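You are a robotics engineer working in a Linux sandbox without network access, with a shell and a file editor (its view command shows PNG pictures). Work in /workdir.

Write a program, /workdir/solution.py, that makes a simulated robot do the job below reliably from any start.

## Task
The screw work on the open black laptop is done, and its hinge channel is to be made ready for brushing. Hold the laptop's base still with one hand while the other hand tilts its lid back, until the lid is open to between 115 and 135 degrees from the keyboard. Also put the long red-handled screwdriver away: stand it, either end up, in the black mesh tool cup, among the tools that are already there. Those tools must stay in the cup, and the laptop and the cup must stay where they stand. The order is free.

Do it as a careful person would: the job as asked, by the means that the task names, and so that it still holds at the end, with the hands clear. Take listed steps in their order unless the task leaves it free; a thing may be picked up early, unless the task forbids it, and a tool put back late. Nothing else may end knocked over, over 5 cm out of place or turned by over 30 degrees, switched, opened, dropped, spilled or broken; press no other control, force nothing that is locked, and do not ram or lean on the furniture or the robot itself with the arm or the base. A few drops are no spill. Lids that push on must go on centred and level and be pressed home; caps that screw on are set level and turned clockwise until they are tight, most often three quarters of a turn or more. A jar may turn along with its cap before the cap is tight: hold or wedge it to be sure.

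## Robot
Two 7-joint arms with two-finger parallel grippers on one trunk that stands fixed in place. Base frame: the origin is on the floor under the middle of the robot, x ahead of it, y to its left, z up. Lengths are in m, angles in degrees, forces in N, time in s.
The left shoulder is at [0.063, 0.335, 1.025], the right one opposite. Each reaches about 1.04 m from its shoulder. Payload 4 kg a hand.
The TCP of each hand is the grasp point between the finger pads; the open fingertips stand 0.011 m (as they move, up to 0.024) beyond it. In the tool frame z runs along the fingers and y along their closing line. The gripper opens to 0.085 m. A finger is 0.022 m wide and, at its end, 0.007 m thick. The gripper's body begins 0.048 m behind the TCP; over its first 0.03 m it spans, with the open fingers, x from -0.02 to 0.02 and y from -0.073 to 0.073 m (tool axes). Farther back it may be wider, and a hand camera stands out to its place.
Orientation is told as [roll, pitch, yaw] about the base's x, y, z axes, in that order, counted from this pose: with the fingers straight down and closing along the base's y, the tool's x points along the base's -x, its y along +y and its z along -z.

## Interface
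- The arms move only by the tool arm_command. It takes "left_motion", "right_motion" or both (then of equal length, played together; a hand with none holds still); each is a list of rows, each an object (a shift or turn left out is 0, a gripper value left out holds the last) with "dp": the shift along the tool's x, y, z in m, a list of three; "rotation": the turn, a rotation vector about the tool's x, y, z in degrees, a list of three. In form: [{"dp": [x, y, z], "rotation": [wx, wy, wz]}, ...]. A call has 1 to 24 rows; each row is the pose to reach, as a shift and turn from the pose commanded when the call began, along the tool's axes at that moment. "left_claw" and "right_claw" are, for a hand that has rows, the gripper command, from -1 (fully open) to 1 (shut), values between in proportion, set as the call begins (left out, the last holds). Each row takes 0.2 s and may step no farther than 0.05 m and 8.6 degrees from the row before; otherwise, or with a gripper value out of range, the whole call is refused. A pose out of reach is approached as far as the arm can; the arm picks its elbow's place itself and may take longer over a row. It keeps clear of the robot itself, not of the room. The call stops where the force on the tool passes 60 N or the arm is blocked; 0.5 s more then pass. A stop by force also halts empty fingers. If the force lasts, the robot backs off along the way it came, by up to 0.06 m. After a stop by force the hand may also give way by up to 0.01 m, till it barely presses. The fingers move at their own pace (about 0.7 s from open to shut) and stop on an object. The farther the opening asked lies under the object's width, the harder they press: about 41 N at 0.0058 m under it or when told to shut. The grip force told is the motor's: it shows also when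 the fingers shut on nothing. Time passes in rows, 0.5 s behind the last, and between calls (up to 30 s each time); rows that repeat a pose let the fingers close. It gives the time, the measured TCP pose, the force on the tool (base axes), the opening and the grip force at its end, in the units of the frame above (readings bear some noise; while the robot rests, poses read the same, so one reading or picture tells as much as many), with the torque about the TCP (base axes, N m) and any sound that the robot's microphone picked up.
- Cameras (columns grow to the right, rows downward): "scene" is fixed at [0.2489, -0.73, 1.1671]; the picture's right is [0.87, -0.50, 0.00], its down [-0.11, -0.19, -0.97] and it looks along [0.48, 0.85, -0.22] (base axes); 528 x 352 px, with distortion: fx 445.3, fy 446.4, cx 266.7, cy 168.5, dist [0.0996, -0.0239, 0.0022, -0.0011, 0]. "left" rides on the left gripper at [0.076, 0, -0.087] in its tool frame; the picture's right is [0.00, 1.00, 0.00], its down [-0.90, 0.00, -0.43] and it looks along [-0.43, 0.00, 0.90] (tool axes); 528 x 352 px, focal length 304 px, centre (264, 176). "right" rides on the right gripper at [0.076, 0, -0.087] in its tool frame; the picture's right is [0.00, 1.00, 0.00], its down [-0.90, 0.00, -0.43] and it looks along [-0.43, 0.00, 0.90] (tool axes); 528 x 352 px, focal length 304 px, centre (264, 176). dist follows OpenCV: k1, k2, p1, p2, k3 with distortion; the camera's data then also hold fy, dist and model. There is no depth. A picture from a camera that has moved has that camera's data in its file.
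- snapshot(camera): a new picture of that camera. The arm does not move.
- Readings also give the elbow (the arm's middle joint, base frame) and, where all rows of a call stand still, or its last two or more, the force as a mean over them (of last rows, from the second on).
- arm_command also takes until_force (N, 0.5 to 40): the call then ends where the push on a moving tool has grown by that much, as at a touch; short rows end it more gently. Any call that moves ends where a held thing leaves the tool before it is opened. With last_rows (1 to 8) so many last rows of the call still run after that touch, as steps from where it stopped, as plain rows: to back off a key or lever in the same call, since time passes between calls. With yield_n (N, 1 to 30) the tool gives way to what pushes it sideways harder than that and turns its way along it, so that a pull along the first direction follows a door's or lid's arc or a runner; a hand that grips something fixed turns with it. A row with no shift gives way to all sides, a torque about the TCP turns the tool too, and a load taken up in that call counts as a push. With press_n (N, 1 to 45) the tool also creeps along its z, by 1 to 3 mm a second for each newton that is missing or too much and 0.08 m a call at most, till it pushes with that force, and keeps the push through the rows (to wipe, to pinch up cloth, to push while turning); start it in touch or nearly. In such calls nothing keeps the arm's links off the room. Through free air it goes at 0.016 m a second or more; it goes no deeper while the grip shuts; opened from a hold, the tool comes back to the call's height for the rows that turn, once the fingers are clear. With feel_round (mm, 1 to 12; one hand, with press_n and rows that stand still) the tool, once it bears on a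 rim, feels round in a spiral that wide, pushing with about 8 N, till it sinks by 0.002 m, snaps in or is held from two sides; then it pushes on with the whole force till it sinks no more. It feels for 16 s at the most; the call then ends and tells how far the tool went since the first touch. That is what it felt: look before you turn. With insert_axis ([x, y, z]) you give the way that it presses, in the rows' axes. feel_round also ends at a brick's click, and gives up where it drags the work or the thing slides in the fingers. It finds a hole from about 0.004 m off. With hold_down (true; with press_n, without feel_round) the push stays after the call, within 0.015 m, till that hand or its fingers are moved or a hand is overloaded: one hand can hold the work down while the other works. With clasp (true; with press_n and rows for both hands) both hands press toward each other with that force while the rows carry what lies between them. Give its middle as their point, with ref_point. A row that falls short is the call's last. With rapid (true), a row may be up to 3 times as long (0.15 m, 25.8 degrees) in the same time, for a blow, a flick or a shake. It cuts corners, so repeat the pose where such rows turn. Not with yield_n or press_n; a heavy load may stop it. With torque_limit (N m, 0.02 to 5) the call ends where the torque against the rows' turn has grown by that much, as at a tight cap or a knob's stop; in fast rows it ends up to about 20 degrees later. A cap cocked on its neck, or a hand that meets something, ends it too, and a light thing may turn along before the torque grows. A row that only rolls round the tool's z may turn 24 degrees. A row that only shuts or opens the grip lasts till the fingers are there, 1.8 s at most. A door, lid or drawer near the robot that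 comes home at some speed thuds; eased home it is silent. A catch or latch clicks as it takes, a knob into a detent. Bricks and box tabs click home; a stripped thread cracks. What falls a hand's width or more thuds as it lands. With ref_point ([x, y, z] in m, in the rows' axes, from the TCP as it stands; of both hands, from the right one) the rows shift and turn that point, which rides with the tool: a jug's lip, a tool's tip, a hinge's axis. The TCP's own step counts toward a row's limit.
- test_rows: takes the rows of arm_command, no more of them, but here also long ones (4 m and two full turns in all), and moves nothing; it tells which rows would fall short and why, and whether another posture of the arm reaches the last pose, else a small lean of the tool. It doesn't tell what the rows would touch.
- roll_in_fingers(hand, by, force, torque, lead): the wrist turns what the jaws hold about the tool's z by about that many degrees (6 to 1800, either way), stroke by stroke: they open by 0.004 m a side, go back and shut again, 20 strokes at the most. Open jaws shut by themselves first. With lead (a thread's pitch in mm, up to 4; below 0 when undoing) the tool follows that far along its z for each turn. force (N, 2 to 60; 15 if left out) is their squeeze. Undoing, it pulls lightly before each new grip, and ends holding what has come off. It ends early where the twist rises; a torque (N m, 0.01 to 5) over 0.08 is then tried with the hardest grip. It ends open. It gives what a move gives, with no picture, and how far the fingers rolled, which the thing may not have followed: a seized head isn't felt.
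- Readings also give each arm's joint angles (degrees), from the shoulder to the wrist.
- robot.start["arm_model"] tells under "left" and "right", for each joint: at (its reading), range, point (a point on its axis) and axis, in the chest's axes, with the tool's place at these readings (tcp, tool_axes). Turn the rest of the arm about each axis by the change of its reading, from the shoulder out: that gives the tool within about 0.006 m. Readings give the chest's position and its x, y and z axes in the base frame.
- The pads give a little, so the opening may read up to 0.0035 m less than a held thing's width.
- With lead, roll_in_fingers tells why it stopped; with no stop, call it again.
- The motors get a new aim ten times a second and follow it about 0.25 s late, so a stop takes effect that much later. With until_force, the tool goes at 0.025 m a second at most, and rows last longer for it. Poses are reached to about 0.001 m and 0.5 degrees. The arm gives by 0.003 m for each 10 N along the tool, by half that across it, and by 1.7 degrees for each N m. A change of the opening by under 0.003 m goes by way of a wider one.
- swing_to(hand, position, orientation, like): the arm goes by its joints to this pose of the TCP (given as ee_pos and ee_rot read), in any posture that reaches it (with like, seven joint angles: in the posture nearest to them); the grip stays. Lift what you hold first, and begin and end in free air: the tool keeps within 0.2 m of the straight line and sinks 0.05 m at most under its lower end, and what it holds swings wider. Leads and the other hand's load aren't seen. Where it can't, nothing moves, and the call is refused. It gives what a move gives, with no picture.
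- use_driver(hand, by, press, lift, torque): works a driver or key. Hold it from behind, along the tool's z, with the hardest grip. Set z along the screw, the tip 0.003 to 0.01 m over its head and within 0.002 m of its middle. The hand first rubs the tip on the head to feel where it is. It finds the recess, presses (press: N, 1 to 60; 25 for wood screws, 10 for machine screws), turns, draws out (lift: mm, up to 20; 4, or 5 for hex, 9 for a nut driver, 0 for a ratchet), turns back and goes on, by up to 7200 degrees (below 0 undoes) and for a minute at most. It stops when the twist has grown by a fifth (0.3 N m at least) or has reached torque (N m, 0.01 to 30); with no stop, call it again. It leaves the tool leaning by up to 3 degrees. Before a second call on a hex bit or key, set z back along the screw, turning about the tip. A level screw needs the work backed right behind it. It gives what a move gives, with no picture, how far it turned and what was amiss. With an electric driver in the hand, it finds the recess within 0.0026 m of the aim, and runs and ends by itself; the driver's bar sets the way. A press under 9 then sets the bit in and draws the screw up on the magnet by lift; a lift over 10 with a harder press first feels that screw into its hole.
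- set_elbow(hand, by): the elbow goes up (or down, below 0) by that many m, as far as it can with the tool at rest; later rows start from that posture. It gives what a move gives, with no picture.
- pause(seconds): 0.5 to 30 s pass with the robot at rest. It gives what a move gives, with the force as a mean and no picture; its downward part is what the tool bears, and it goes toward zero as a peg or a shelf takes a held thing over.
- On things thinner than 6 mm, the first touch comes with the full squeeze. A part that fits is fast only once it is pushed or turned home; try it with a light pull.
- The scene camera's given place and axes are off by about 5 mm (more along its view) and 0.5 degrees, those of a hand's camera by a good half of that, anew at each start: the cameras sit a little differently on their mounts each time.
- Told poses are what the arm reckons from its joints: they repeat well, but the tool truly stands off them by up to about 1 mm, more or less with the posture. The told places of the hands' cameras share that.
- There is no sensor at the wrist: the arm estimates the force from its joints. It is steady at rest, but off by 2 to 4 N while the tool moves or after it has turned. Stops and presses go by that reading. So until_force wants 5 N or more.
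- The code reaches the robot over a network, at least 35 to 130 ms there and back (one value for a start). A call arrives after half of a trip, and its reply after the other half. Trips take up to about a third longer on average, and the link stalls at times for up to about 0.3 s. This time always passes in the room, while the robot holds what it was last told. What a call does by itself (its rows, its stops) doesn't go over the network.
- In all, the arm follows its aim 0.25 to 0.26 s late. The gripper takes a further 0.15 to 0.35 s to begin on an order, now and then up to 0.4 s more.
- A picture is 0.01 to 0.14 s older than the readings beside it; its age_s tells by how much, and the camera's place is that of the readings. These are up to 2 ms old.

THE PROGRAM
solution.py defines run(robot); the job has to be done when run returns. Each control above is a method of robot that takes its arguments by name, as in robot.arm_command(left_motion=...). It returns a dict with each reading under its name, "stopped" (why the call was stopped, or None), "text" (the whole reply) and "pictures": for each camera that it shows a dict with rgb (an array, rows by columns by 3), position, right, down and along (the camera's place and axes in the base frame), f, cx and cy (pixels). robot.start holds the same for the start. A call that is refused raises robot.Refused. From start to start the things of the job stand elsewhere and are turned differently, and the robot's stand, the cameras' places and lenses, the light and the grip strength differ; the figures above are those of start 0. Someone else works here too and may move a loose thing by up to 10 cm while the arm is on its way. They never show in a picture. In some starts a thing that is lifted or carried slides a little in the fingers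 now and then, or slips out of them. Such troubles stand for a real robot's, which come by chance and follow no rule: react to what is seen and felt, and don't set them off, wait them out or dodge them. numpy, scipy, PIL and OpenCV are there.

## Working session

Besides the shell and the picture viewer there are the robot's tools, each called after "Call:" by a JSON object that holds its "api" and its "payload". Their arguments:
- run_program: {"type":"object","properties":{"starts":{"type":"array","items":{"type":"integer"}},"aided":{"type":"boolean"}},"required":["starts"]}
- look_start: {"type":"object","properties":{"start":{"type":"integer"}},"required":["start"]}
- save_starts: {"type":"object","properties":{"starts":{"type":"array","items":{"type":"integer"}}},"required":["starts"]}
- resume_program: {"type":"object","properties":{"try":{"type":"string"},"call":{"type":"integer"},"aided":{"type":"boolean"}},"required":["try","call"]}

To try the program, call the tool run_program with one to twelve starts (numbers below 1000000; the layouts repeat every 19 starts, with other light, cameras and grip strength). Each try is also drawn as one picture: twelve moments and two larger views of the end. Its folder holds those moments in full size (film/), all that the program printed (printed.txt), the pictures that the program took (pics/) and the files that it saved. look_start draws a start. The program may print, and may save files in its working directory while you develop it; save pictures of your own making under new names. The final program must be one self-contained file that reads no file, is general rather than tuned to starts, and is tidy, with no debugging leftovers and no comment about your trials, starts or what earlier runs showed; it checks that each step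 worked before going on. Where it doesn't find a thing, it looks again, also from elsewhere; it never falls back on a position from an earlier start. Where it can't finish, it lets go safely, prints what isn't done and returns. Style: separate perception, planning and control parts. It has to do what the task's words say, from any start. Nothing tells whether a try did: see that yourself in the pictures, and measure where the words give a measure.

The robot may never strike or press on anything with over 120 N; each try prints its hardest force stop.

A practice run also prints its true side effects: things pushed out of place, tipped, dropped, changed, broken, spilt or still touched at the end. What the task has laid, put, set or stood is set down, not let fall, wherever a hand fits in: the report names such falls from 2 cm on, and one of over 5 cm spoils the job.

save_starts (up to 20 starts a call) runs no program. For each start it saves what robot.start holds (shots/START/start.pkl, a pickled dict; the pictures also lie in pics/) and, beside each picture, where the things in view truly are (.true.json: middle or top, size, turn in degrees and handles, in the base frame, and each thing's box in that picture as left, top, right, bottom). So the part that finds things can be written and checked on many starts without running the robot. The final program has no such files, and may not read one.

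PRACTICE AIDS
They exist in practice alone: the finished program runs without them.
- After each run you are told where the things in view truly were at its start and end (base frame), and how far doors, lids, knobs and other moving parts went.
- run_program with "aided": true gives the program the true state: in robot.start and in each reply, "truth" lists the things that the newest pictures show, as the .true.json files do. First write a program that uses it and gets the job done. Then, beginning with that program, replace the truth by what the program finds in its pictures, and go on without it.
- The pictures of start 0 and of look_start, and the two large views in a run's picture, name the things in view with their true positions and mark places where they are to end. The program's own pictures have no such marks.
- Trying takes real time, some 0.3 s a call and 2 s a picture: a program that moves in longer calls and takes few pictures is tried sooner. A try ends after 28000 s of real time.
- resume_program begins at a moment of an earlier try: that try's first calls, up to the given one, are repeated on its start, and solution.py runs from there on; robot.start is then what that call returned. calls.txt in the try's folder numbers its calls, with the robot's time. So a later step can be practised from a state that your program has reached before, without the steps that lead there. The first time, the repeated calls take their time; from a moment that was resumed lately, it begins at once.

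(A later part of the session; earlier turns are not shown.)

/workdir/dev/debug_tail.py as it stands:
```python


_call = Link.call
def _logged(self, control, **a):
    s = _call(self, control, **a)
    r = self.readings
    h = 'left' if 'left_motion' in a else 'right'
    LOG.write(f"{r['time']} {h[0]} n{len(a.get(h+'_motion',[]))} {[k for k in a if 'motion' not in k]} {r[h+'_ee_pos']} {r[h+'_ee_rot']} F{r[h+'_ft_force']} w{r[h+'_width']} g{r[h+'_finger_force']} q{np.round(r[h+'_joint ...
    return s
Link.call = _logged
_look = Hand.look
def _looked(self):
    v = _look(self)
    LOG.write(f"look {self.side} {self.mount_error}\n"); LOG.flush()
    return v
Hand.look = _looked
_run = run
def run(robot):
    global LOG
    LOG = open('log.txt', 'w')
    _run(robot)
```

```bash
cd /workdir; ls; ls dev src; wc -l src/*; cat dev/build.sh; cat src/a_head.py src/b_perception.py
```

```text
dev
pics
runs
shots
solution.py
src
start0
dev:
a.png
aided1.py
b.png
build.sh
debug_tail.py
ed.py
exp_tail.py
f1.py
f2.py
lib.py
meas.py
mont.py
show.py
summ.py
summ2.py
t1.py
t2.py
t3.py
t4.py
t5.py
t6.py
t7.py
t8.py
t9.py

src:
a_head.py
b_perception.py
c_planning.py
d_control.py
e_job.py
  215 src/a_head.py
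  371 src/b_perception.py
  251 src/c_planning.py
  112 src/d_control.py
  390 src/e_job.py
 1339 total
#!/bin/bash
cd /workdir
if [ "$1" = final ]; then cat src/*.py | grep -v '"DBG' > solution.py; else cat src/*.py dev/debug_tail.py $2 > solution.py; fi
python3 -m py_compile solution.py && wc -l solution.py; rm -rf __pycache__
"""Tilt the open laptop's lid back and stand the red screwdriver in the mesh tool cup.

The right hand presses on the palm rest while the left pushes the lid's top frame along its arc.
Then the right hand takes the screwdriver by the handle and stands it, tip down, in the free part
of the cup, while the left hand's camera watches. Units: m, degrees, N; base frame unless noted.
"""
from dataclasses import dataclass
from itertools import combinations, product

import cv2
import numpy as np
from scipy.ndimage import map_coordinates
from scipy.optimize import least_squares
from scipy.spatial.transform import Rotation

# ======================================================================================
# Geometry and the shapes of the things
# ======================================================================================

UP = np.array([0.0, 0.0, 1.0])


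def unit(v):
    v = np.asarray(v, float)
    return v / np.linalg.norm(v, axis=-1, keepdims=True)


def sin(angle):
    return np.sin(np.radians(angle))


def cos(angle):
    return np.cos(np.radians(angle))


def level(heading):
    """The level unit vector with this heading."""
    return np.array([cos(heading), sin(heading), 0.0])


def heading_of(v):
    return np.degrees(np.arctan2(v[1], v[0]))


def wrap(angle, around=0.0):
    return (angle - around + 180.0) % 360.0 - 180.0 + around


def turn(axis, angle):
    return Rotation.from_rotvec(unit(axis) * angle, degrees=True).as_matrix()


def corners(xs, ys, zs):
    return np.array(list(product(xs, ys, zs)), float)


def rings(origin, axis, profile, count=32):
    """Points on circles round an axis; profile lists (distance along it, radius)."""
    first = unit(np.cross(axis, np.eye(3)[np.argmin(np.abs(axis))]))
    angles = np.arange(count)[:, None] * 360.0 / count
    circle = cos(angles) * first + sin(angles) * np.cross(axis, first)
    return np.vstack([origin + s * axis + r * circle for s, r in profile])


def box_distance(points, low, high):
    """Distance of points from an axis-aligned box, below zero inside it."""
    beyond = np.maximum(np.subtract(low, points), np.subtract(points, high))
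    return np.linalg.norm(np.maximum(beyond, 0), axis=-1) + np.minimum(beyond.max(axis=-1), 0)


@dataclass
class Laptop:
    """Own axes: x from the palm rest to the hinge, y to the user's left, z up from the bench."""
    foot: np.ndarray
    heading: float
    angle: float

    HALF_DEPTH, HALF_WIDTH, HEIGHT = 0.103, 0.1515, 0.018
    CHANNEL_FRONT, CHANNEL_HALF_WIDTH = 0.078, 0.101
    PIVOT = np.array([0.108, 0.0, 0.020])
    LID_LOW, LID_HIGH = (0.001, -0.150, 0.012), (0.008, 0.150, 0.209)
    PALM_REST = np.array([-0.072, -0.088, HEIGHT])

    @property
    def axes(self):
        return turn(UP, self.heading)

    def place(self, points):
        return self.foot + points @ self.axes.T

    def lid_axes(self, angle):
        """Axes of the lid at its pivot: x through it to its back, z toward its top edge."""
        return self.axes @ turn([0, 1, 0], angle - 90.0)

    def base_parts(self):
        heights = (0.0, self.HEIGHT)
        parts = [corners((-self.HALF_DEPTH, self.CHANNEL_FRONT), (-self.HALF_WIDTH, self.HALF_WIDTH), heights)]
        for side in (-1, 1):
            ear = (side * self.CHANNEL_HALF_WIDTH, side * self.HALF_WIDTH)
            parts.append(corners((self.CHANNEL_FRONT, self.HALF_DEPTH), ear, heights))
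        return [self.place(part) for part in parts]

    def lid_part(self):
        return self.place(self.PIVOT) + corners(*zip(self.LID_LOW, self.LID_HIGH)) @ self.lid_axes(self.angle).T

    def distance(self, points):
        half = np.array([self.HALF_DEPTH, self.HALF_WIDTH, self.HEIGHT])
        base = box_distance((points - self.foot) @ self.axes, -half, half)
        in_lid = (points - self.place(self.PIVOT)) @ self.lid_axes(self.angle)
        return np.minimum(base, box_distance(in_lid, self.LID_LOW, self.LID_HIGH))


@dataclass
class Cup:
    """crowd is the heading toward which the tools in it lean, if that is known."""
    foot: np.ndarray
    crowd: float = None

    RIM_RADIUS, WALL_RADIUS = 0.0443, 0.0413
    HEIGHT, FLOOR, TOOLS_HEIGHT = 0.101, 0.004, 0.158

    def parts(self):
        wall = [(0.001, self.WALL_RADIUS), (self.HEIGHT - 0.004, self.WALL_RADIUS)]
        rim = [(self.HEIGHT - 0.003, self.RIM_RADIUS), (self.HEIGHT - 0.001, self.RIM_RADIUS)]
        return [rings(self.foot, UP, profile, 48) for profile in (wall, rim)]

    def contains(self, point):
        offset = point - self.foot
        return np.linalg.norm(offset[:2]) < self.RIM_RADIUS + 0.01 and offset[2] < self.HEIGHT

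    def distance(self, points):
        """Distance from the cup and from the bunch of tools that sticks out of it."""
        def cylinder(foot, radius, low, high):
            offset = points - foot
            flat = np.stack([np.linalg.norm(offset[..., :2], axis=-1), offset[..., 2]], axis=-1)
            return box_distance(flat, (-radius, low), (radius, high))

        body = cylinder(self.foot, self.RIM_RADIUS, 0.0, self.HEIGHT)
        if self.crowd is None:
            return np.minimum(body, cylinder(self.foot, 0.065, self.HEIGHT, self.TOOLS_HEIGHT))
        bunch = [cylinder(self.foot + 0.046 * level(self.crowd + spread), 0.011, self.HEIGHT, self.TOOLS_HEIGHT - lower)
                 for spread, lower in ((-40, 0.02), (-18, 0.0), (18, 0.0), (40, 0.02))]
        return np.min([body, *bunch], axis=0)


@dataclass
class Driver:
    """The screwdriver: butt is the handle's free end, axis points from there to the tip."""
    butt: np.ndarray
    axis: np.ndarray

    LENGTH, HANDLE, RADIUS = 0.209, 0.1085, 0.0095
    BODY = np.array([(0.0, 0.0045), (0.002, 0.0072), (0.006, 0.0092), (0.014, 0.0104), (0.07, 0.0104), (0.088, 0.0072)])
    COLLAR = np.array([(0.088, 0.0072), (0.099, 0.0084), (0.105, 0.0075), (HANDLE, 0.005)])

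    def at(self, distance):
        return self.butt + distance * self.axis

    @property
    def tip(self):
        return self.at(self.LENGTH)

    @property
    def middle(self):
        """Middle of the handle."""
        return self.at(self.HANDLE / 2)

    @property
    def stands(self):
        """Whether it stands or leans with its handle up, rather than lies."""
        return self.axis[2] < -sin(25)

    def lying_on(self, height):
        return Driver(np.append(self.butt[:2], height + self.RADIUS), level(heading_of(self.axis)))

    def relative_to(self, pose):
        return Driver((self.butt - pose.position) @ pose.axes, self.axis @ pose.axes)

    def carried_by(self, pose):
        return Driver(pose.place(self.butt), pose.axes @ self.axis)

    def parts(self, girth=1.0):
        return [rings(self.butt, self.axis, profile * (1.0, girth), 16) for profile in (self.BODY, self.COLLAR)]


@dataclass
class Pose:
    """Place and axes of a tool."""
    position: np.ndarray
    axes: np.ndarray

    CAMERA_ON_FAR_SIDE = np.diag([1.0, -1.0, -1.0])

    @classmethod
    def of(cls, position, heading, pitch=0.0, roll=0.0):
        """Fingers down, camera toward heading; pitch raises the fingers that way; roll tips their closing line."""
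        rotation = Rotation.from_euler("ZXY", [heading, roll, -pitch], degrees=True)
        return cls(np.asarray(position, float), rotation.as_matrix() @ cls.CAMERA_ON_FAR_SIDE)

    def angles(self):
        rotation = Rotation.from_matrix(self.axes @ self.CAMERA_ON_FAR_SIDE)
        heading, roll, pitch = rotation.as_euler("ZXY", degrees=True)
        return np.array([heading, -pitch, roll])

    def place(self, points):
        return self.position + np.asarray(points) @ self.axes.T

    def shifted(self, shift):
        return Pose(self.position + shift, self.axes)

    def with_point_at(self, point, target):
        """The same axes, placed so that this point of the tool lies at target."""
        return Pose(target - self.axes @ point, self.axes)


# ======================================================================================
# Perception
# ======================================================================================

CAMERA_PLACE = np.array([0.0763, 0.0, -0.0875])
CAMERA_AXES = turn([0, 1, 0], -25.5) @ turn(UP, 90.0)   # right, down and along, in the tool frame
# Convex pieces of one fully open finger as the hand's camera sees it (tool frame).
FINGER_PIECES = [np.array(piece) / 1000 for piece in (
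    [(12, 48.1, 4.8), (12, 40.6, 4.8), (-6.1, 42.6, 10.5), (-9.5, 42.6, 8.8), (-10.9, 42.6, 6.1),
     (-10.8, 42.6, -26.9), (12, 48, -28.2)],
    [(8, 50.8, 2.1), (8, 53.3, 1.8), (8, 54.7, -3), (8, 54.6, -25.4), (-6, 45.4, -29.3), (1, 46, -3.9)],
    [(13, 50.7, -30.2), (13, 58.7, -38), (13, 71.2, -42.3), (1, 68.5, -51), (-11, 33.1, -44.6),
     (-11, 46.1, -27.3), (8, 47.3, -25.1)])]
OPEN_FINGERS = [piece * (1, side, 1) for piece in FINGER_PIECES for side in (-1, 1)]
MAP_STEP = 0.004
MAP_X, MAP_Y = np.arange(0.30, 1.05, MAP_STEP), np.arange(-0.70, 0.60, MAP_STEP)


class View:
    """A hand camera's picture, with layers that show dark things and red things."""

    def __init__(self, picture, mount_error=None):
        """With mount_error (shift in the tool frame, roll) the camera is corrected and open fingers are masked."""
        self.position = np.array(picture["position"], float)
        self.axes = np.column_stack([picture["right"], picture["down"], picture["along"]])
        self.tool = tool = Pose(self.position, self.axes @ CAMERA_AXES.T).with_point_at(CAMERA_PLACE, self.position)
        self.focal, self.centre = picture["f"], np.array([picture["cx"], picture["cy"]]) - 0.5
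        rgb = cv2.GaussianBlur(np.asarray(picture["rgb"], np.float32), (0, 0), 0.7)
        self.rgb = rgb / max(np.percentile(rgb[..., 0], 90), 30.0)
        red, green, blue = np.moveaxis(self.rgb, -1, 0)
        self.layers = {
            "dark": np.clip(1.0 - red, 0.15, 1.0),
            "red": cv2.morphologyEx(red - np.maximum(green, blue), cv2.MORPH_CLOSE, np.ones((5, 5))),
            "colour": self.rgb.max(axis=-1) - self.rgb.min(axis=-1),
        }
        self.hidden = np.zeros(red.shape, np.uint8)
        if mount_error is not None:
            self.position = self.position + tool.axes @ mount_error[:3]
            self.axes = self.axes @ turn(UP, mount_error[3])
            for piece in OPEN_FINGERS:
                cv2.fillConvexPoly(self.hidden, cv2.convexHull(self.project(tool.place(piece)).astype(np.int32)), 1)
            self.hidden = cv2.dilate(self.hidden, np.ones((9, 9)))

    def project(self, points):
        local = (points - self.position) @ self.axes
        return self.centre + self.focal * local[..., :2] / np.maximum(local[..., 2:], 0.02)

    def rays(self, pixels):
        flat = (np.asarray(pixels, float) - self.centre) / self.focal
        return unit(np.concatenate([flat, np.ones_like(flat[..., :1])], axis=-1) @ self.axes.T)

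    def on_plane(self, pixels, point, normal):
        rays = self.rays(pixels)
        return self.position + rays * (((point - self.position) @ normal) / (rays @ normal))[..., None]

    def sample(self, layer, pixels):
        """The layer's values at these pixels; NaN where they are hidden or off the picture."""
        where = [pixels[..., 1], pixels[..., 0]]
        values = map_coordinates(self.layers[layer], where, order=1, cval=np.nan)
        return np.where(map_coordinates(self.hidden, where, order=0) > 0, np.nan, values)

    def align(self, seen, known):
        """Turns the camera so that what it saw at the first point appears at the second."""
        turned = Rotation.align_vectors(known - self.position, seen - self.position)[0]
        self.axes = turned.as_matrix() @ self.axes

    def darkness(self, points):
        """From 0 where the points show the bench to 1 where they show something black."""
        return np.clip((self.sample("dark", self.project(points)) - 0.35) / 0.25, 0.0, 1.0)

    def red_patches(self):
        """Pixels of each patch of pure red (not orange, not wood)."""
        red, green, blue = np.moveaxis(self.rgb, -1, 0)
        mask = (red > 0.15) & (red > 2.2 * green) & (green - blue < 0.16 * red) & (red > 1.6 * blue)
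        mask = cv2.morphologyEx((mask & (self.hidden == 0)).astype(np.uint8), cv2.MORPH_CLOSE, np.ones((5, 5)))
        count, labels, stats, _ = cv2.connectedComponentsWithStats(mask)
        return [np.argwhere(labels == k)[:, ::-1].astype(float)
                for k in range(1, count) if stats[k, cv2.CC_STAT_AREA] >= 60]


class Outline:
    """Evenly spaced points on the outline of a set of convex parts in a view, with outward normals."""

    def __init__(self, view, parts, spacing=3.0):
        self.view = view
        pixels = [view.project(part).astype(np.float32) for part in parts]
        hulls = [cv2.convexHull(p, returnPoints=False)[:, 0] for p in pixels]
        flat, offsets = np.vstack(pixels), np.cumsum([0] + [len(p) for p in pixels])
        pieces = []
        for k, hull in enumerate(hulls):
            start, end = hull + offsets[k], np.roll(hull, -1) + offsets[k]
            lengths = np.linalg.norm(flat[end] - flat[start], axis=1)
            ends = np.cumsum(lengths)
            arc = np.arange(spacing / 2, ends[-1], max(spacing, ends[-1] / 600))
            edge = np.searchsorted(ends, arc)
            share = 1.0 - (ends[edge] - arc) / lengths[edge]
            start, end = start[edge], end[edge]
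            points = flat[start] + share[:, None] * (flat[end] - flat[start])
            normals = unit(flat[end] - flat[start])[:, ::-1] * (1, -1)
            normals *= np.sign(np.sum(normals * (points - pixels[k].mean(axis=0)), axis=1))[:, None]
            others = [pixels[j][hulls[j]] for j in range(len(parts)) if j != k]
            free = np.array([all(cv2.pointPolygonTest(other, tuple(map(float, p)), False) < 0 for other in others)
                             for p in points + 2.0 * normals], bool)
            pieces.append([a[free] for a in (start, end, share, points, normals)])
        self.start, self.end, self.share, self.points, self.normals = map(np.concatenate, zip(*pieces))

    def find_edges(self, layer, reach):
        """For each point, how far out along its normal the layer drops most steeply, and by how much."""
        steps = np.arange(-reach - 1.0, reach + 1.01, 0.5)
        profiles = self.view.sample(layer, self.points[:, None] + self.normals[:, None] * steps[:, None])
        drops, steps = profiles[:, :-4] - profiles[:, 4:], steps[2:-2]
        seen = np.isfinite(drops).all(axis=1)
        drops = np.nan_to_num(drops)
        best = np.argmax(drops * (1.0 - 0.3 * (steps / reach) ** 2), axis=1)
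        strength = drops[np.arange(len(best)), best]
        weights = np.maximum(drops - 0.6 * strength[:, None], 0) * (np.abs(steps - steps[best, None]) <= 2.0)
        offset = weights @ steps / np.maximum(weights.sum(axis=1), 1e-9)
        return offset, np.where(seen, strength, np.nan)

    def shift(self, parts):
        """How far each point moves out along its normal when the parts take this place."""
        flat = self.view.project(np.vstack(parts))
        points = flat[self.start] + self.share[:, None] * (flat[self.end] - flat[self.start])
        return np.sum((points - self.points) * self.normals, axis=1)


EDGE_STRENGTH = 0.05


def edge_support(views, parts_in, layer):
    """Share of the visible outline that lies on an edge; little of it being visible counts against it."""
    hits, seen, total = 0.0, 0, 0
    for view in views:
        offset, strength = Outline(view, parts_in(view)).find_edges(layer, 4.0)
        hits += np.sum(np.exp(-(offset / 1.6) ** 2)[strength > EDGE_STRENGTH])
        seen, total = seen + np.isfinite(strength).sum(), total + len(strength)
    return hits / max(seen, 0.3 * total, 1)


def fit_outline(views, shape, spreads, layer, reaches=(10, 6, 4, 3, 3)):
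    """Parameters x, near zero within spreads, that lay the outline of shape(x, view) on the pictures' edges."""
    spreads = np.asarray(spreads, float)
    x = np.zeros(len(spreads))
    for reach in reaches:
        outlines = [Outline(view, shape(x, view)) for view in views]
        edges = [outline.find_edges(layer, reach) for outline in outlines]

        def residuals(scaled):
            rows = [scaled]
            for outline, (offset, strength) in zip(outlines, edges):
                miss = (outline.shift(shape(scaled * spreads, outline.view)) - offset)[strength > EDGE_STRENGTH]
                rows.append(0.5 * miss / (1.0 + (miss / (0.35 * reach)) ** 2) ** 0.4)
            return np.concatenate(rows)

        x = least_squares(residuals, x / spreads, max_nfev=12).x * spreads
    return x, edge_support(views, lambda view: shape(x, view), layer)


def measure_mount(view):
    """How the camera sits off its told place on the hand, from where the open fingers appear; None if unclear."""
    def fingers(error):
        roll = turn(view.axes[:, 2], -error[3])
        eye = view.position + view.tool.axes @ error[:3]
        return [view.position + (view.tool.place(piece) - eye) @ roll.T for piece in OPEN_FINGERS]

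    def best_across(forward):
        """The best match, and its error, among the cameras that sit this much farther along their view."""
        error = np.append(forward * CAMERA_AXES[:, 2], 0.0)
        shifts = corners(np.arange(-30, 31), np.arange(-30, 31), [0])[:, :2]
        outline = Outline(view, fingers(error), 6.0)
        inner, outer = (view.sample("dark", outline.points + side * outline.normals + shifts[:, None])
                        for side in (-2.0, 2.0))
        score = np.nansum(inner - outer, axis=1)
        depth = -CAMERA_PLACE @ CAMERA_AXES[:, 2] - forward
        across = CAMERA_AXES[:, :2] @ shifts[np.argmax(score)] * depth / view.focal
        return score.max(), error - np.append(across, 0.0)

    rough = max(map(best_across, np.arange(-0.015, 0.016, 0.002)), key=lambda match: match[0])[1]
    x, support = fit_outline([view], lambda x, _: fingers(rough + x), [0.003] * 3 + [0.3], "dark", (5, 4, 3))
    print("DBG mount", np.round(rough + x, 4), round(support, 2))
    return rough + x if support > 0.45 else None


def dark_maps(views, height, stride=1):
    """Each view's darkness, laid out on the level plane at this height."""
    xs, ys = np.meshgrid(MAP_X[::stride], MAP_Y[::stride], indexing="ij")
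    points = np.stack([xs, ys, np.full_like(xs, height)], axis=-1)
    return np.array([view.darkness(points) for view in views])


def common_dark(views, height):
    """What all views that see a place on this plane show as dark; one half where none sees it."""
    return np.nan_to_num(np.fmin.reduce(dark_maps(views, height)), nan=0.5).astype(np.float32)


def pattern_match(dark, pattern, heading=0.0):
    """Mean darkness in the first of the pattern's two regions less that in the second, at each place of the map."""
    span = np.arange(-55, 56) * MAP_STEP
    xs, ys = np.meshgrid(span, span, indexing="ij")
    inside, outside = pattern(xs * cos(heading) + ys * sin(heading), ys * cos(heading) - xs * sin(heading))
    kernel = (inside / inside.sum() - outside / outside.sum()).astype(np.float32)
    return cv2.filter2D(dark - 0.5, -1, kernel, borderType=cv2.BORDER_CONSTANT)


def map_peak(score, height):
    i, j = np.unravel_index(np.argmax(score), score.shape)
    return np.array([MAP_X[i], MAP_Y[j], height])


def find_bench_height(views):
    """The height of the plane on which the views agree best, or None."""
    def agreement(height):
        scores = []
        for first, second in combinations(dark_maps(views, height, 2), 2):
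            both = np.isfinite(first + second)
            if both.sum() > 800 and min(first[both].std(), second[both].std()) > 0.1:
                scores.append(np.corrcoef(first[both], second[both])[0, 1])
        return np.mean(scores) if scores else 0.0

    score, height = max((agreement(height), height) for height in np.arange(0.60, 0.93, 0.008))
    return height if score > 0.4 else None


def fit_laptop(views, guess, height_spread):
    """The laptop near guess, with its lid's angle measured anew, or None."""
    def moved(x):
        return Laptop(guess.foot + x[:3], guess.heading + x[3], guess.angle)

    x, support = fit_outline(views, lambda x, _: moved(x).base_parts(), [0.01, 0.01, height_spread, 3.0], "dark")
    if support < 0.5:
        return None
    base = moved(x)

    def lid(angle):
        return [Laptop(base.foot, base.heading, angle).lid_part()]

    rough = max(np.arange(50.0, 150.0), key=lambda angle: edge_support(views, lambda _: lid(angle), "dark"))
    x, support = fit_outline(views, lambda x, _: lid(rough + x[0]), [3.0], "dark", (4, 3))
    return Laptop(base.foot, base.heading, rough + x[0]) if support > 0.3 else None


def find_laptop(views, bench, height_spread):
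    """The open laptop: a black base with bench round it and in its hinge channel."""
    def pattern(x, y):
        beyond = np.maximum(-Laptop.HALF_DEPTH - x, np.abs(y) - Laptop.HALF_WIDTH)
        channel = (np.abs(x - 0.094) < 0.010) & (np.abs(y) < Laptop.CHANNEL_HALF_WIDTH - 0.008)
        before_hinge = x < Laptop.CHANNEL_FRONT - 0.004
        inside = (beyond < -0.004) & (beyond > -0.03) & before_hinge
        return inside, (beyond > 0.004) & (beyond < 0.018) & before_hinge | channel

    dark = common_dark(views, bench + Laptop.HEIGHT)
    scores = {heading: pattern_match(dark, pattern, heading) for heading in range(-72, 73, 4)}
    heading = max(scores, key=lambda h: scores[h].max())
    if scores[heading].max() < 0.55:
        return None
    return fit_laptop(views, Laptop(map_peak(scores[heading], bench), heading, 90.0), height_spread)


def fit_cup(views, guess):
    """The cup near guess (or None) and how well it fits."""
    def moved(x):
        return Cup(guess.foot + (x[0], x[1], 0.0), guess.crowd)

    x, support = fit_outline(views, lambda x, _: moved(x).parts(), [0.01, 0.01], "dark")
    return (moved(x) if support > 0.45 else None), support


def find_cup(views, bench):
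    """The mesh cup: a black floor with bench round it, and a black ring at the height of its rim."""
    def floor(x, y):
        radius = np.hypot(x, y)
        return radius < Cup.WALL_RADIUS - 0.004, np.abs(radius - Cup.RIM_RADIUS - 0.012) < 0.006

    def rim(x, y):
        radius = np.hypot(x, y)
        return np.abs(radius - Cup.RIM_RADIUS + 0.002) < 0.003, np.abs(radius - Cup.RIM_RADIUS - 0.010) < 0.005

    score = (pattern_match(common_dark(views, bench), floor)
             + pattern_match(common_dark(views, bench + Cup.HEIGHT), rim))
    fits = []
    for _ in range(4):
        foot = map_peak(score, bench)
        fits.append(fit_cup(views, Cup(foot)))
        score[np.hypot(MAP_X[:, None] - foot[0], MAP_Y - foot[1]) < 0.04] = -np.inf
    return max(fits, key=lambda fit: fit[1])[0]


def find_crowd(view, cup):
    """The heading toward which the coloured tools lean, from a view straight down into the cup."""
    span = np.linspace(-0.034, 0.034, 35)
    offsets = corners(span, span, [0.0])
    offsets = offsets[np.linalg.norm(offsets, axis=1) <= span[-1]]
    colour = np.nan_to_num(view.sample("colour", view.project(cup.foot + offsets + Cup.HEIGHT * UP)))
    tools = offsets[colour > 0.15]
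    return heading_of(tools.mean(axis=0)) if len(tools) > 20 else None


def long_ends(points):
    """The two ends of an elongated cloud of points, and its width."""
    middle = points.mean(axis=0)
    directions = np.linalg.svd(points - middle, full_matrices=False)[2]
    along, across = ((points - middle) @ directions[:2].T).T
    return middle + np.outer([along.min(), along.max()], directions[0]), np.ptp(across)


def spot_handle(views, bench):
    """Rough ends of the red handle where it lies on the bench, or None."""
    found = []
    for view in views:
        for patch in view.red_patches():
            ends, width = long_ends(view.on_plane(patch, (bench + Driver.RADIUS) * UP, UP))
            length = np.linalg.norm(ends[1] - ends[0])
            if 0.06 < length < 0.16 and 2.4 * width < length:
                found.append((abs(length - Driver.HANDLE), ends))
    return min(found, key=lambda item: item[0])[1] if found else None


def fit_driver(views, guess, normal, slack):
    """The screwdriver near guess, which is known along normal to within slack, and how well it fits."""
    side = unit(np.cross(guess.axis, normal))
    normal = np.cross(side, guess.axis)

    def moved(x):
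        axis = unit(guess.axis + x[3] * side + x[4] * normal)
        middle = guess.middle + x[0] * guess.axis + x[1] * side + x[2] * normal
        return Driver(middle - axis * Driver.HANDLE / 2, axis)

    spreads = [0.01, 0.01, slack, 0.15, slack / Driver.HANDLE, 0.05]
    x, support = fit_outline(views, lambda x, _: moved(x).parts(1.0 + x[5]), spreads, "red", (8, 5, 3, 3))
    return moved(x), support


def driver_between(butt, collar):
    axis = unit(collar - butt)
    return Driver((butt + collar - axis * Driver.HANDLE) / 2, axis)


def triangulate(views, pixels):
    """The point nearest to the rays through these pixels, and how far it is from them."""
    across = [np.eye(3) - np.outer(ray, ray) for ray in (view.rays(p) for view, p in zip(views, pixels))]
    point = np.linalg.lstsq(sum(across), sum(a @ view.position for a, view in zip(across, views)), rcond=None)[0]
    return point, max(np.linalg.norm(a @ (point - view.position)) for a, view in zip(across, views))


def find_driver(views):
    """The screwdriver in any pose, from two or more views, or None. The handle's waist tells its ends apart."""
    fits = []
    for pair in combinations(views, 2):
        for first, second in product(*([long_ends(patch)[0] for patch in view.red_patches()] for view in pair)):
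            for other in (second, second[::-1]):
                (a, miss_a), (b, miss_b) = (triangulate(pair, pixels) for pixels in zip(first, other))
                if max(miss_a, miss_b) < 0.015 and 0.07 < np.linalg.norm(a - b) < 0.14:
                    normal = unit(pair[0].position - a)
                    fits += [fit_driver(views, driver_between(*ends), normal, 0.015) for ends in ((a, b), (b, a))]
    driver, support = max(fits, key=lambda fit: fit[1], default=(None, 0.0))
    return driver if support > 0.5 else None


def find_held_driver(view, tool, expected):
    """The screwdriver between the fingers of the hand at tool, seen from its side, or None."""
    closing_line = tool.axes[:, 1]
    patches = [view.on_plane(patch, tool.position, closing_line) for patch in view.red_patches()]
    patches = [patch for patch in patches if np.linalg.norm(patch - tool.position, axis=1).min() < 0.04]
    if not patches:
        return None
    ends = long_ends(np.vstack(patches))[0]
    guess = driver_between(*sorted(ends, key=lambda end: end @ expected.axis))
    driver, support = fit_driver([view], guess, closing_line, 0.0003)
    return driver if support > 0.45 else None
```

```bash
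cd /workdir; cat src/c_planning.py src/d_control.py
```

```text
# ======================================================================================
# Planning
# ======================================================================================

FULL_OPENING = 0.0853
FINGER_HALF_WIDTH, FINGER_THICKNESS = 0.011, 0.007
LOOK_HEIGHT = 0.39      # a camera this far over the bench keeps its fingers over everything on it
TRAVEL_HEIGHT = 0.27    # the same for the TCP
HOVER = 0.045           # the last look before a grasp is from this far back
LID_GOAL = 125.5
LID_PUSH_RADIUS = 0.197


def fingertip_length(opening):
    """How far the fingertips stand beyond the TCP."""
    return np.interp(opening, [0.0, 0.022, 0.05, FULL_OPENING], [0.024, 0.0237, 0.0208, 0.011])


def fingertip_corners(opening):
    outer = opening / 2 + FINGER_THICKNESS
    return corners((-FINGER_HALF_WIDTH, FINGER_HALF_WIDTH), (-outer, outer), [fingertip_length(opening)])


def hand_spheres(opening):
    """Middles (tool frame) and radii of spheres that cover the hand, its camera and the wrist."""
    half = opening / 2
    spheres = [(0, 0, -0.095, 0.040), (0, 0, -0.14, 0.045), (0, 0, -0.20, 0.047), (0, 0, -0.26, 0.047),
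               (0, 0, -0.31, 0.055), (0.085, 0, -0.10, 0.025), (-0.045, 0, -0.105, 0.028)]
    for side in (-1, 1):
        spheres += [(0, side * (half + 0.004), -0.002, 0.012), (0, side * (half + 0.008), -0.022, 0.014),
                    (0, side * (half + 0.012), -0.042, 0.018), (0, side * 0.047, -0.068, 0.021),
                    (0.06, side * 0.025, -0.16, 0.025)]
    spheres = np.array(spheres)
    return spheres[:, :3], spheres[:, 3]


@dataclass
class Scene:
    """What is known of the bench."""
    bench: float = None
    laptop: Laptop = None
    cup: Cup = None

    def distance(self, points):
        things = [thing.distance(points) for thing in (self.laptop, self.cup) if thing is not None]
        return np.min([points[..., 2] - self.bench, *things], axis=0)

    def clearance(self, pose, opening):
        middles, radii = hand_spheres(opening)
        return np.min(self.distance(pose.place(middles)) - radii)


class Workspace:
    """Where one arm reaches, and paths through it that keep the last joint in range."""

    FOLDED, COMFORT = 0.40, 0.965

    def __init__(self, model, chest_position, chest_axes):
        shoulder, elbow, wrist = np.array(model["point"])[[1, 3, 5]]
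        self.shoulder = np.array(chest_position) + shoulder @ np.array(chest_axes)
        self.span = np.linalg.norm(elbow - shoulder) + np.linalg.norm(wrist - elbow)
        self.hand_length = np.linalg.norm(model["tcp"] - wrist)
        self.roll_sense = -np.sign(np.dot(model["axis"][6], model["tool_axes"][2]))

    def bearing(self, position):
        return heading_of(position - self.shoulder)

    def stretch(self, pose):
        """The wrist's distance from the shoulder, as a share of the most that it can be."""
        return np.linalg.norm(pose.place([0, 0, -self.hand_length]) - self.shoulder) / self.span

    def eased(self, pose):
        """The pose, leant about its TCP toward the shoulder as far as is needed to reach it."""
        for _ in range(25):
            if self.stretch(pose) <= self.COMFORT:
                break
            pose = Pose(pose.position, turn(np.cross(pose.axes[:, 2], pose.position - self.shoulder), 2.0) @ pose.axes)
        return pose

    def coordinates(self, pose, last_joint=0.0):
        heading, pitch, roll = pose.angles()
        heading = wrap(heading, self.bearing(pose.position) + self.roll_sense * last_joint)
        return np.append(pose.position, [heading, pitch, roll])

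    def path(self, start, last_joint, goals, step, turn_step):
        """Poses from start through the goals, at most step and turn_step apart."""
        poses, here = [], self.coordinates(start, last_joint)
        for there in map(self.coordinates, goals):
            change = there - here
            count = int(max(np.linalg.norm(change[:3]) / step, np.linalg.norm(change[3:]) / turn_step)) + 1
            poses += [Pose.of(c[:3], *c[3:]) for c in np.linspace(here, there, count + 1)[1:]]
            here = there
        return poses

    def look_pose(self, eye, target, heading):
        """Aims the camera at target from eye, or from as near as the arm reaches; the picture's top is at heading."""
        for _ in range(20):
            along = unit(target - eye)
            right = unit(np.cross(along, level(heading)))
            axes = np.column_stack([right, np.cross(along, right), along]) @ CAMERA_AXES.T
            pose = Pose(eye - axes @ CAMERA_PLACE, axes)
            if self.stretch(pose) > self.COMFORT:
                eye = eye - 0.02 * level(self.bearing(eye))
            elif self.stretch(pose) < self.FOLDED:
                eye = eye + 0.02 * UP
            else:
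                break
        return pose


def plan_hold(laptop, space):
    """The pose in which shut fingers touch the palm rest, leaning toward their shoulder."""
    spot = laptop.place(Laptop.PALM_REST)
    for pitch in range(16, 41, 4):
        pose = Pose.of(spot, space.bearing(spot), pitch).with_point_at([-FINGER_HALF_WIDTH, 0, fingertip_length(0)], spot)
        if space.stretch(pose.shifted(0.12 * UP)) <= space.COMFORT:
            return pose
    return None


def plan_push(laptop, angle):
    """The pose in which the leading edge of shut fingers lies on the lid's top frame at this angle."""
    spot = laptop.place(Laptop.PIVOT) + laptop.lid_axes(angle) @ [Laptop.LID_LOW[0], 0.045, LID_PUSH_RADIUS]
    return Pose.of(spot, laptop.heading, 45.0).with_point_at([FINGER_HALF_WIDTH, 0, fingertip_length(0)], spot)


@dataclass
class Grasp:
    """Fingers across the screwdriver, along from its butt, with the camera toward the butt.

    With no spin about its axis they come from above; pitch leans the wrist toward the tip.
    """
    along: float
    pitch: float
    spin: float
    opening: float

    def pose(self, driver):
        """The fingertips go as deep as what it lies on allows."""
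        across = unit(np.cross(UP, driver.axis))
        closing_line = turn(driver.axis, self.spin) @ across
        axes = np.column_stack([-driver.axis, closing_line, np.cross(closing_line, driver.axis)])
        down, depth = (axes[:, 2], 0.016) if driver.stands else (np.cross(across, driver.axis), Driver.RADIUS - 0.002)
        axes = axes @ turn([0, 1, 0], self.pitch)
        reach = max((fingertip_corners(width) @ axes.T @ down).max() for width in (self.opening, 2 * Driver.RADIUS))
        return Pose(driver.at(self.along) - axes[:, 2] * (reach - depth) / (axes[:, 2] @ down), axes)


def plan_grasp(driver, scene, space, view):
    """The best grasp of the handle, or None."""
    def cost(grasp):
        pose = grasp.pose(driver)
        hover = pose.shifted(-HOVER * pose.axes[:, 2])
        stretch = max(space.stretch(pose), space.stretch(hover), space.stretch(plan_lift(pose, driver, scene.cup)))
        if stretch > space.COMFORT + 0.012 or space.stretch(hover) < space.FOLDED:
            return np.inf
        room = min(scene.clearance(p, grasp.opening) for p in (pose, hover, space.eased(hover.shifted(0.10 * UP))))
        tips = pose.place(fingertip_corners(grasp.opening))
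        if room < 0.002 or scene.distance(tips).min() < -0.002:
            return np.inf
        if driver.stands:
            heading, pitch, roll = pose.angles()
            awkward = abs(wrap(heading - space.bearing(pose.position) - 50.0)) / 20 + abs(roll) / 10 + max(pitch - 80, 0)
        else:
            awkward = abs(grasp.spin) / 3 + 4 * np.mean(np.nan_to_num(view.darkness(tips)))
        return (awkward + abs(grasp.along - 0.032) / 0.015 + abs(grasp.pitch) / 8 + (0.048 - grasp.opening) / 0.01
                + max(0.012 - room, 0) / 0.003 + max(stretch - space.COMFORT, 0) / 0.006)

    spins = range(-180, 180, 15) if driver.stands else range(-12, 13, 6)
    grasps = [Grasp(*choice) for choice in product((0.022, 0.032, 0.044, 0.056), range(-24, 31, 6), spins, (0.048, 0.036))]
    best = min(grasps, key=cost)
    return best if np.isfinite(cost(best)) else None


def plan_lift(pose, driver, cup):
    """The first move with the screwdriver: along its shaft if the tip is in the cup, else back and up."""
    if cup.contains(driver.tip):
        return pose.shifted(-(Cup.HEIGHT + 0.01) * driver.axis)
    return pose.shifted(-HOVER * pose.axes[:, 2])


def plan_laying(held, driver):
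    """The pose in which the held screwdriver lies like this one."""
    axes = Grasp(0.0, 0.0, 0.0, 0.0).pose(driver).axes
    axes = Rotation.align_vectors(driver.axis, axes @ held.axis)[0].as_matrix() @ axes
    return Pose(driver.butt, axes).with_point_at(held.butt, driver.butt)


# Places on the cup's floor to try in turn: distance from the middle and heading, then the screwdriver's
# lean and the heading of that lean. Headings count from the side that the other tools leave free.
# The screwdriver is top-heavy and would topple over a bare rim, so its tip goes to the wall and it
# leans toward the other tools.
SLOTS = [(0.033, 25.0, 8.0, 150.0), (0.033, -30.0, 12.0, 145.0), (0.032, -3.0, 10.0, 145.0)]
ENTRY = 0.18            # the tip travels this far over the cup's floor


@dataclass
class Insertion:
    """seated is the hand's pose with the tip on the cup's floor; outward points up the screwdriver."""
    seated: Pose
    outward: np.ndarray

    def raised(self, distance):
        return self.seated.shifted(distance * self.outward)


def plan_insertion(held, slot, scene, space, prefer=None):
    """How to stand the screwdriver (held: in the tool frame) in this slot, or None."""
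    radius, heading, lean, lean_heading = slot
    free = scene.cup.crowd + 180.0
    spot = scene.cup.foot + Cup.FLOOR * UP + radius * level(free + heading)
    outward = cos(lean) * UP + sin(lean) * level(free + lean_heading)
    bearing = space.bearing(spot)
    prefer = bearing + 65.0 if prefer is None else prefer

    def insertion(hand_heading):
        axes = Pose.of(spot, hand_heading, 90.0).axes
        axes = Rotation.align_vectors(-outward, axes @ held.axis)[0].as_matrix() @ axes
        return Insertion(Pose(spot, axes).with_point_at(held.tip, spot), outward)

    def cost(hand_heading):
        plan = insertion(hand_heading)
        poses = [plan.raised(0.03), plan.raised(ENTRY), plan.seated, plan.seated.shifted(-0.05 * plan.seated.axes[:, 2])]
        room = min(scene.clearance(pose, 0.05) for pose in poses)
        if room < 0.0 or max(map(space.stretch, poses)) > space.COMFORT:
            return np.inf
        return abs(wrap(hand_heading - prefer)) / 20 + max(0.010 - room, 0) / 0.004

    least, hand_heading = min((cost(h), h) for h in bearing + np.arange(-60.0, 111.0, 5.0))
    return insertion(hand_heading) if np.isfinite(least) else None


def plan_carry(start, last_joint, goal, held, scene, space):
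    """Poses that take the held screwdriver from start to goal, over the tools in the cup."""
    def lifted(pose):
        for _ in range(3):
            pose = space.eased(pose)
            lowest = pose.place([held.butt, held.tip])[:, 2].min()
            pose = pose.shifted(max(scene.bench + Cup.TOOLS_HEIGHT + 0.015 - lowest, 0) * UP)
        return pose

    top = lifted(start)
    return [top] + [lifted(pose) for pose in space.path(top, last_joint, [goal], 0.05, 15.0)[:-1]] + [goal]


def stands_in_cup(driver, cup):
    """Whether one end is down at the cup's floor and the screwdriver points upward."""
    low = min(driver.butt, driver.tip, key=lambda end: end[2])
    return cup.contains(low) and low[2] < cup.foot[2] + 0.03 and abs(driver.axis[2]) > cos(40)


# ======================================================================================
# Control
# ======================================================================================

class Setback(Exception):
    """A step did not work; it may be tried again."""


class Link:
    """The robot and its latest readings."""

    def __init__(self, robot):
        self.robot, self.readings = robot, robot.start

    def call(self, control, **arguments):
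        """Runs a control and returns why it stopped, or None."""
        try:
            self.readings = getattr(self.robot, control)(**arguments)
        except self.robot.Refused as refusal:
            raise Setback(f"the robot refused {control}: {refusal}") from refusal
        return self.readings["stopped"]


class Hand:
    """One arm with its gripper and camera."""

    MAX_ROWS = 24
    TOLD_ZERO = np.diag([-1.0, 1.0, -1.0])

    def __init__(self, link, side):
        self.link, self.side = link, side
        start = link.robot.start
        self.space = Workspace(start["arm_model"][side], start["chest position"], start["chest axes"])
        self.mount_error = None

    def reading(self, name):
        return np.array(self.link.readings[f"{self.side}_{name}"], float)

    @property
    def pose(self):
        rotation = Rotation.from_euler("xyz", self.reading("ee_rot"), degrees=True)
        return Pose(self.reading("ee_pos"), rotation.as_matrix() @ self.TOLD_ZERO)

    @property
    def last_joint(self):
        return self.reading("joint angles")[6]

    @property
    def is_open(self):
        return self.reading("width") > FULL_OPENING - 0.002

    @property
    def holds_handle(self):
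        return 0.012 < self.reading("width") < 0.028 and self.reading("finger_force") > 8.0

    def command(self, poses, opening=None, **options):
        here = self.pose
        options[f"{self.side}_motion"] = [
            {"dp": (here.axes.T @ (pose.position - here.position)).tolist(),
             "rotation": Rotation.from_matrix(here.axes.T @ pose.axes).as_rotvec(degrees=True).tolist()}
            for pose in poses]
        if opening is not None:
            options[f"{self.side}_claw"] = float(np.clip(1.0 - 2.0 * opening / FULL_OPENING, -1.0, 1.0))
        return self.link.call("arm_command", **options)

    def move(self, *goals, step=0.035, turn_step=7.0, **options):
        """Goes through the goals and returns why it stopped early, or None."""
        poses = self.space.path(self.pose, self.last_joint, goals, step, turn_step)
        for first in range(0, len(poses), self.MAX_ROWS):
            stopped = self.command(poses[first:first + self.MAX_ROWS], **options)
            if stopped:
                return stopped
        return None

    def travel(self, *goals, **options):
        """A move that has to arrive."""
        for _ in range(2):
            stopped = self.move(*goals, **options)
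            if stopped:
                raise Setback(f"the {self.side} hand was stopped: {stopped}")
            if np.linalg.norm(self.pose.position - goals[-1].position) < 0.008:
                return
            goals = goals[-1:]
        raise Setback(f"the {self.side} hand fell short of its aim")

    def stay(self, rows, **options):
        return self.command([self.pose] * rows, **options)

    def rise_to(self, height, **options):
        """Straight up, if the TCP is lower than that."""
        pose = self.pose
        if pose.position[2] < height - 0.02:
            heights = np.linspace(pose.position[2], height, 5)[1:]
            self.travel(*[self.space.eased(pose.shifted((z - pose.position[2]) * UP)) for z in heights], **options)

    def look(self):
        """A view, taken once the arm has come to rest."""
        self.link.call("pause", seconds=0.5)
        picture = self.link.robot.snapshot(camera=self.side)["pictures"][self.side]
        if self.mount_error is None and self.is_open:
            self.mount_error = measure_mount(View(picture))
        return View(picture, np.zeros(4) if self.mount_error is None else self.mount_error)

    def go_to_look(self, eye, target, heading=0.0):
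        self.travel(self.space.look_pose(np.asarray(eye, float), np.asarray(target, float), heading),
                    opening=FULL_OPENING)

    def look_from(self, eye, target, heading=0.0):
        self.go_to_look(eye, target, heading)
        return self.look()
```

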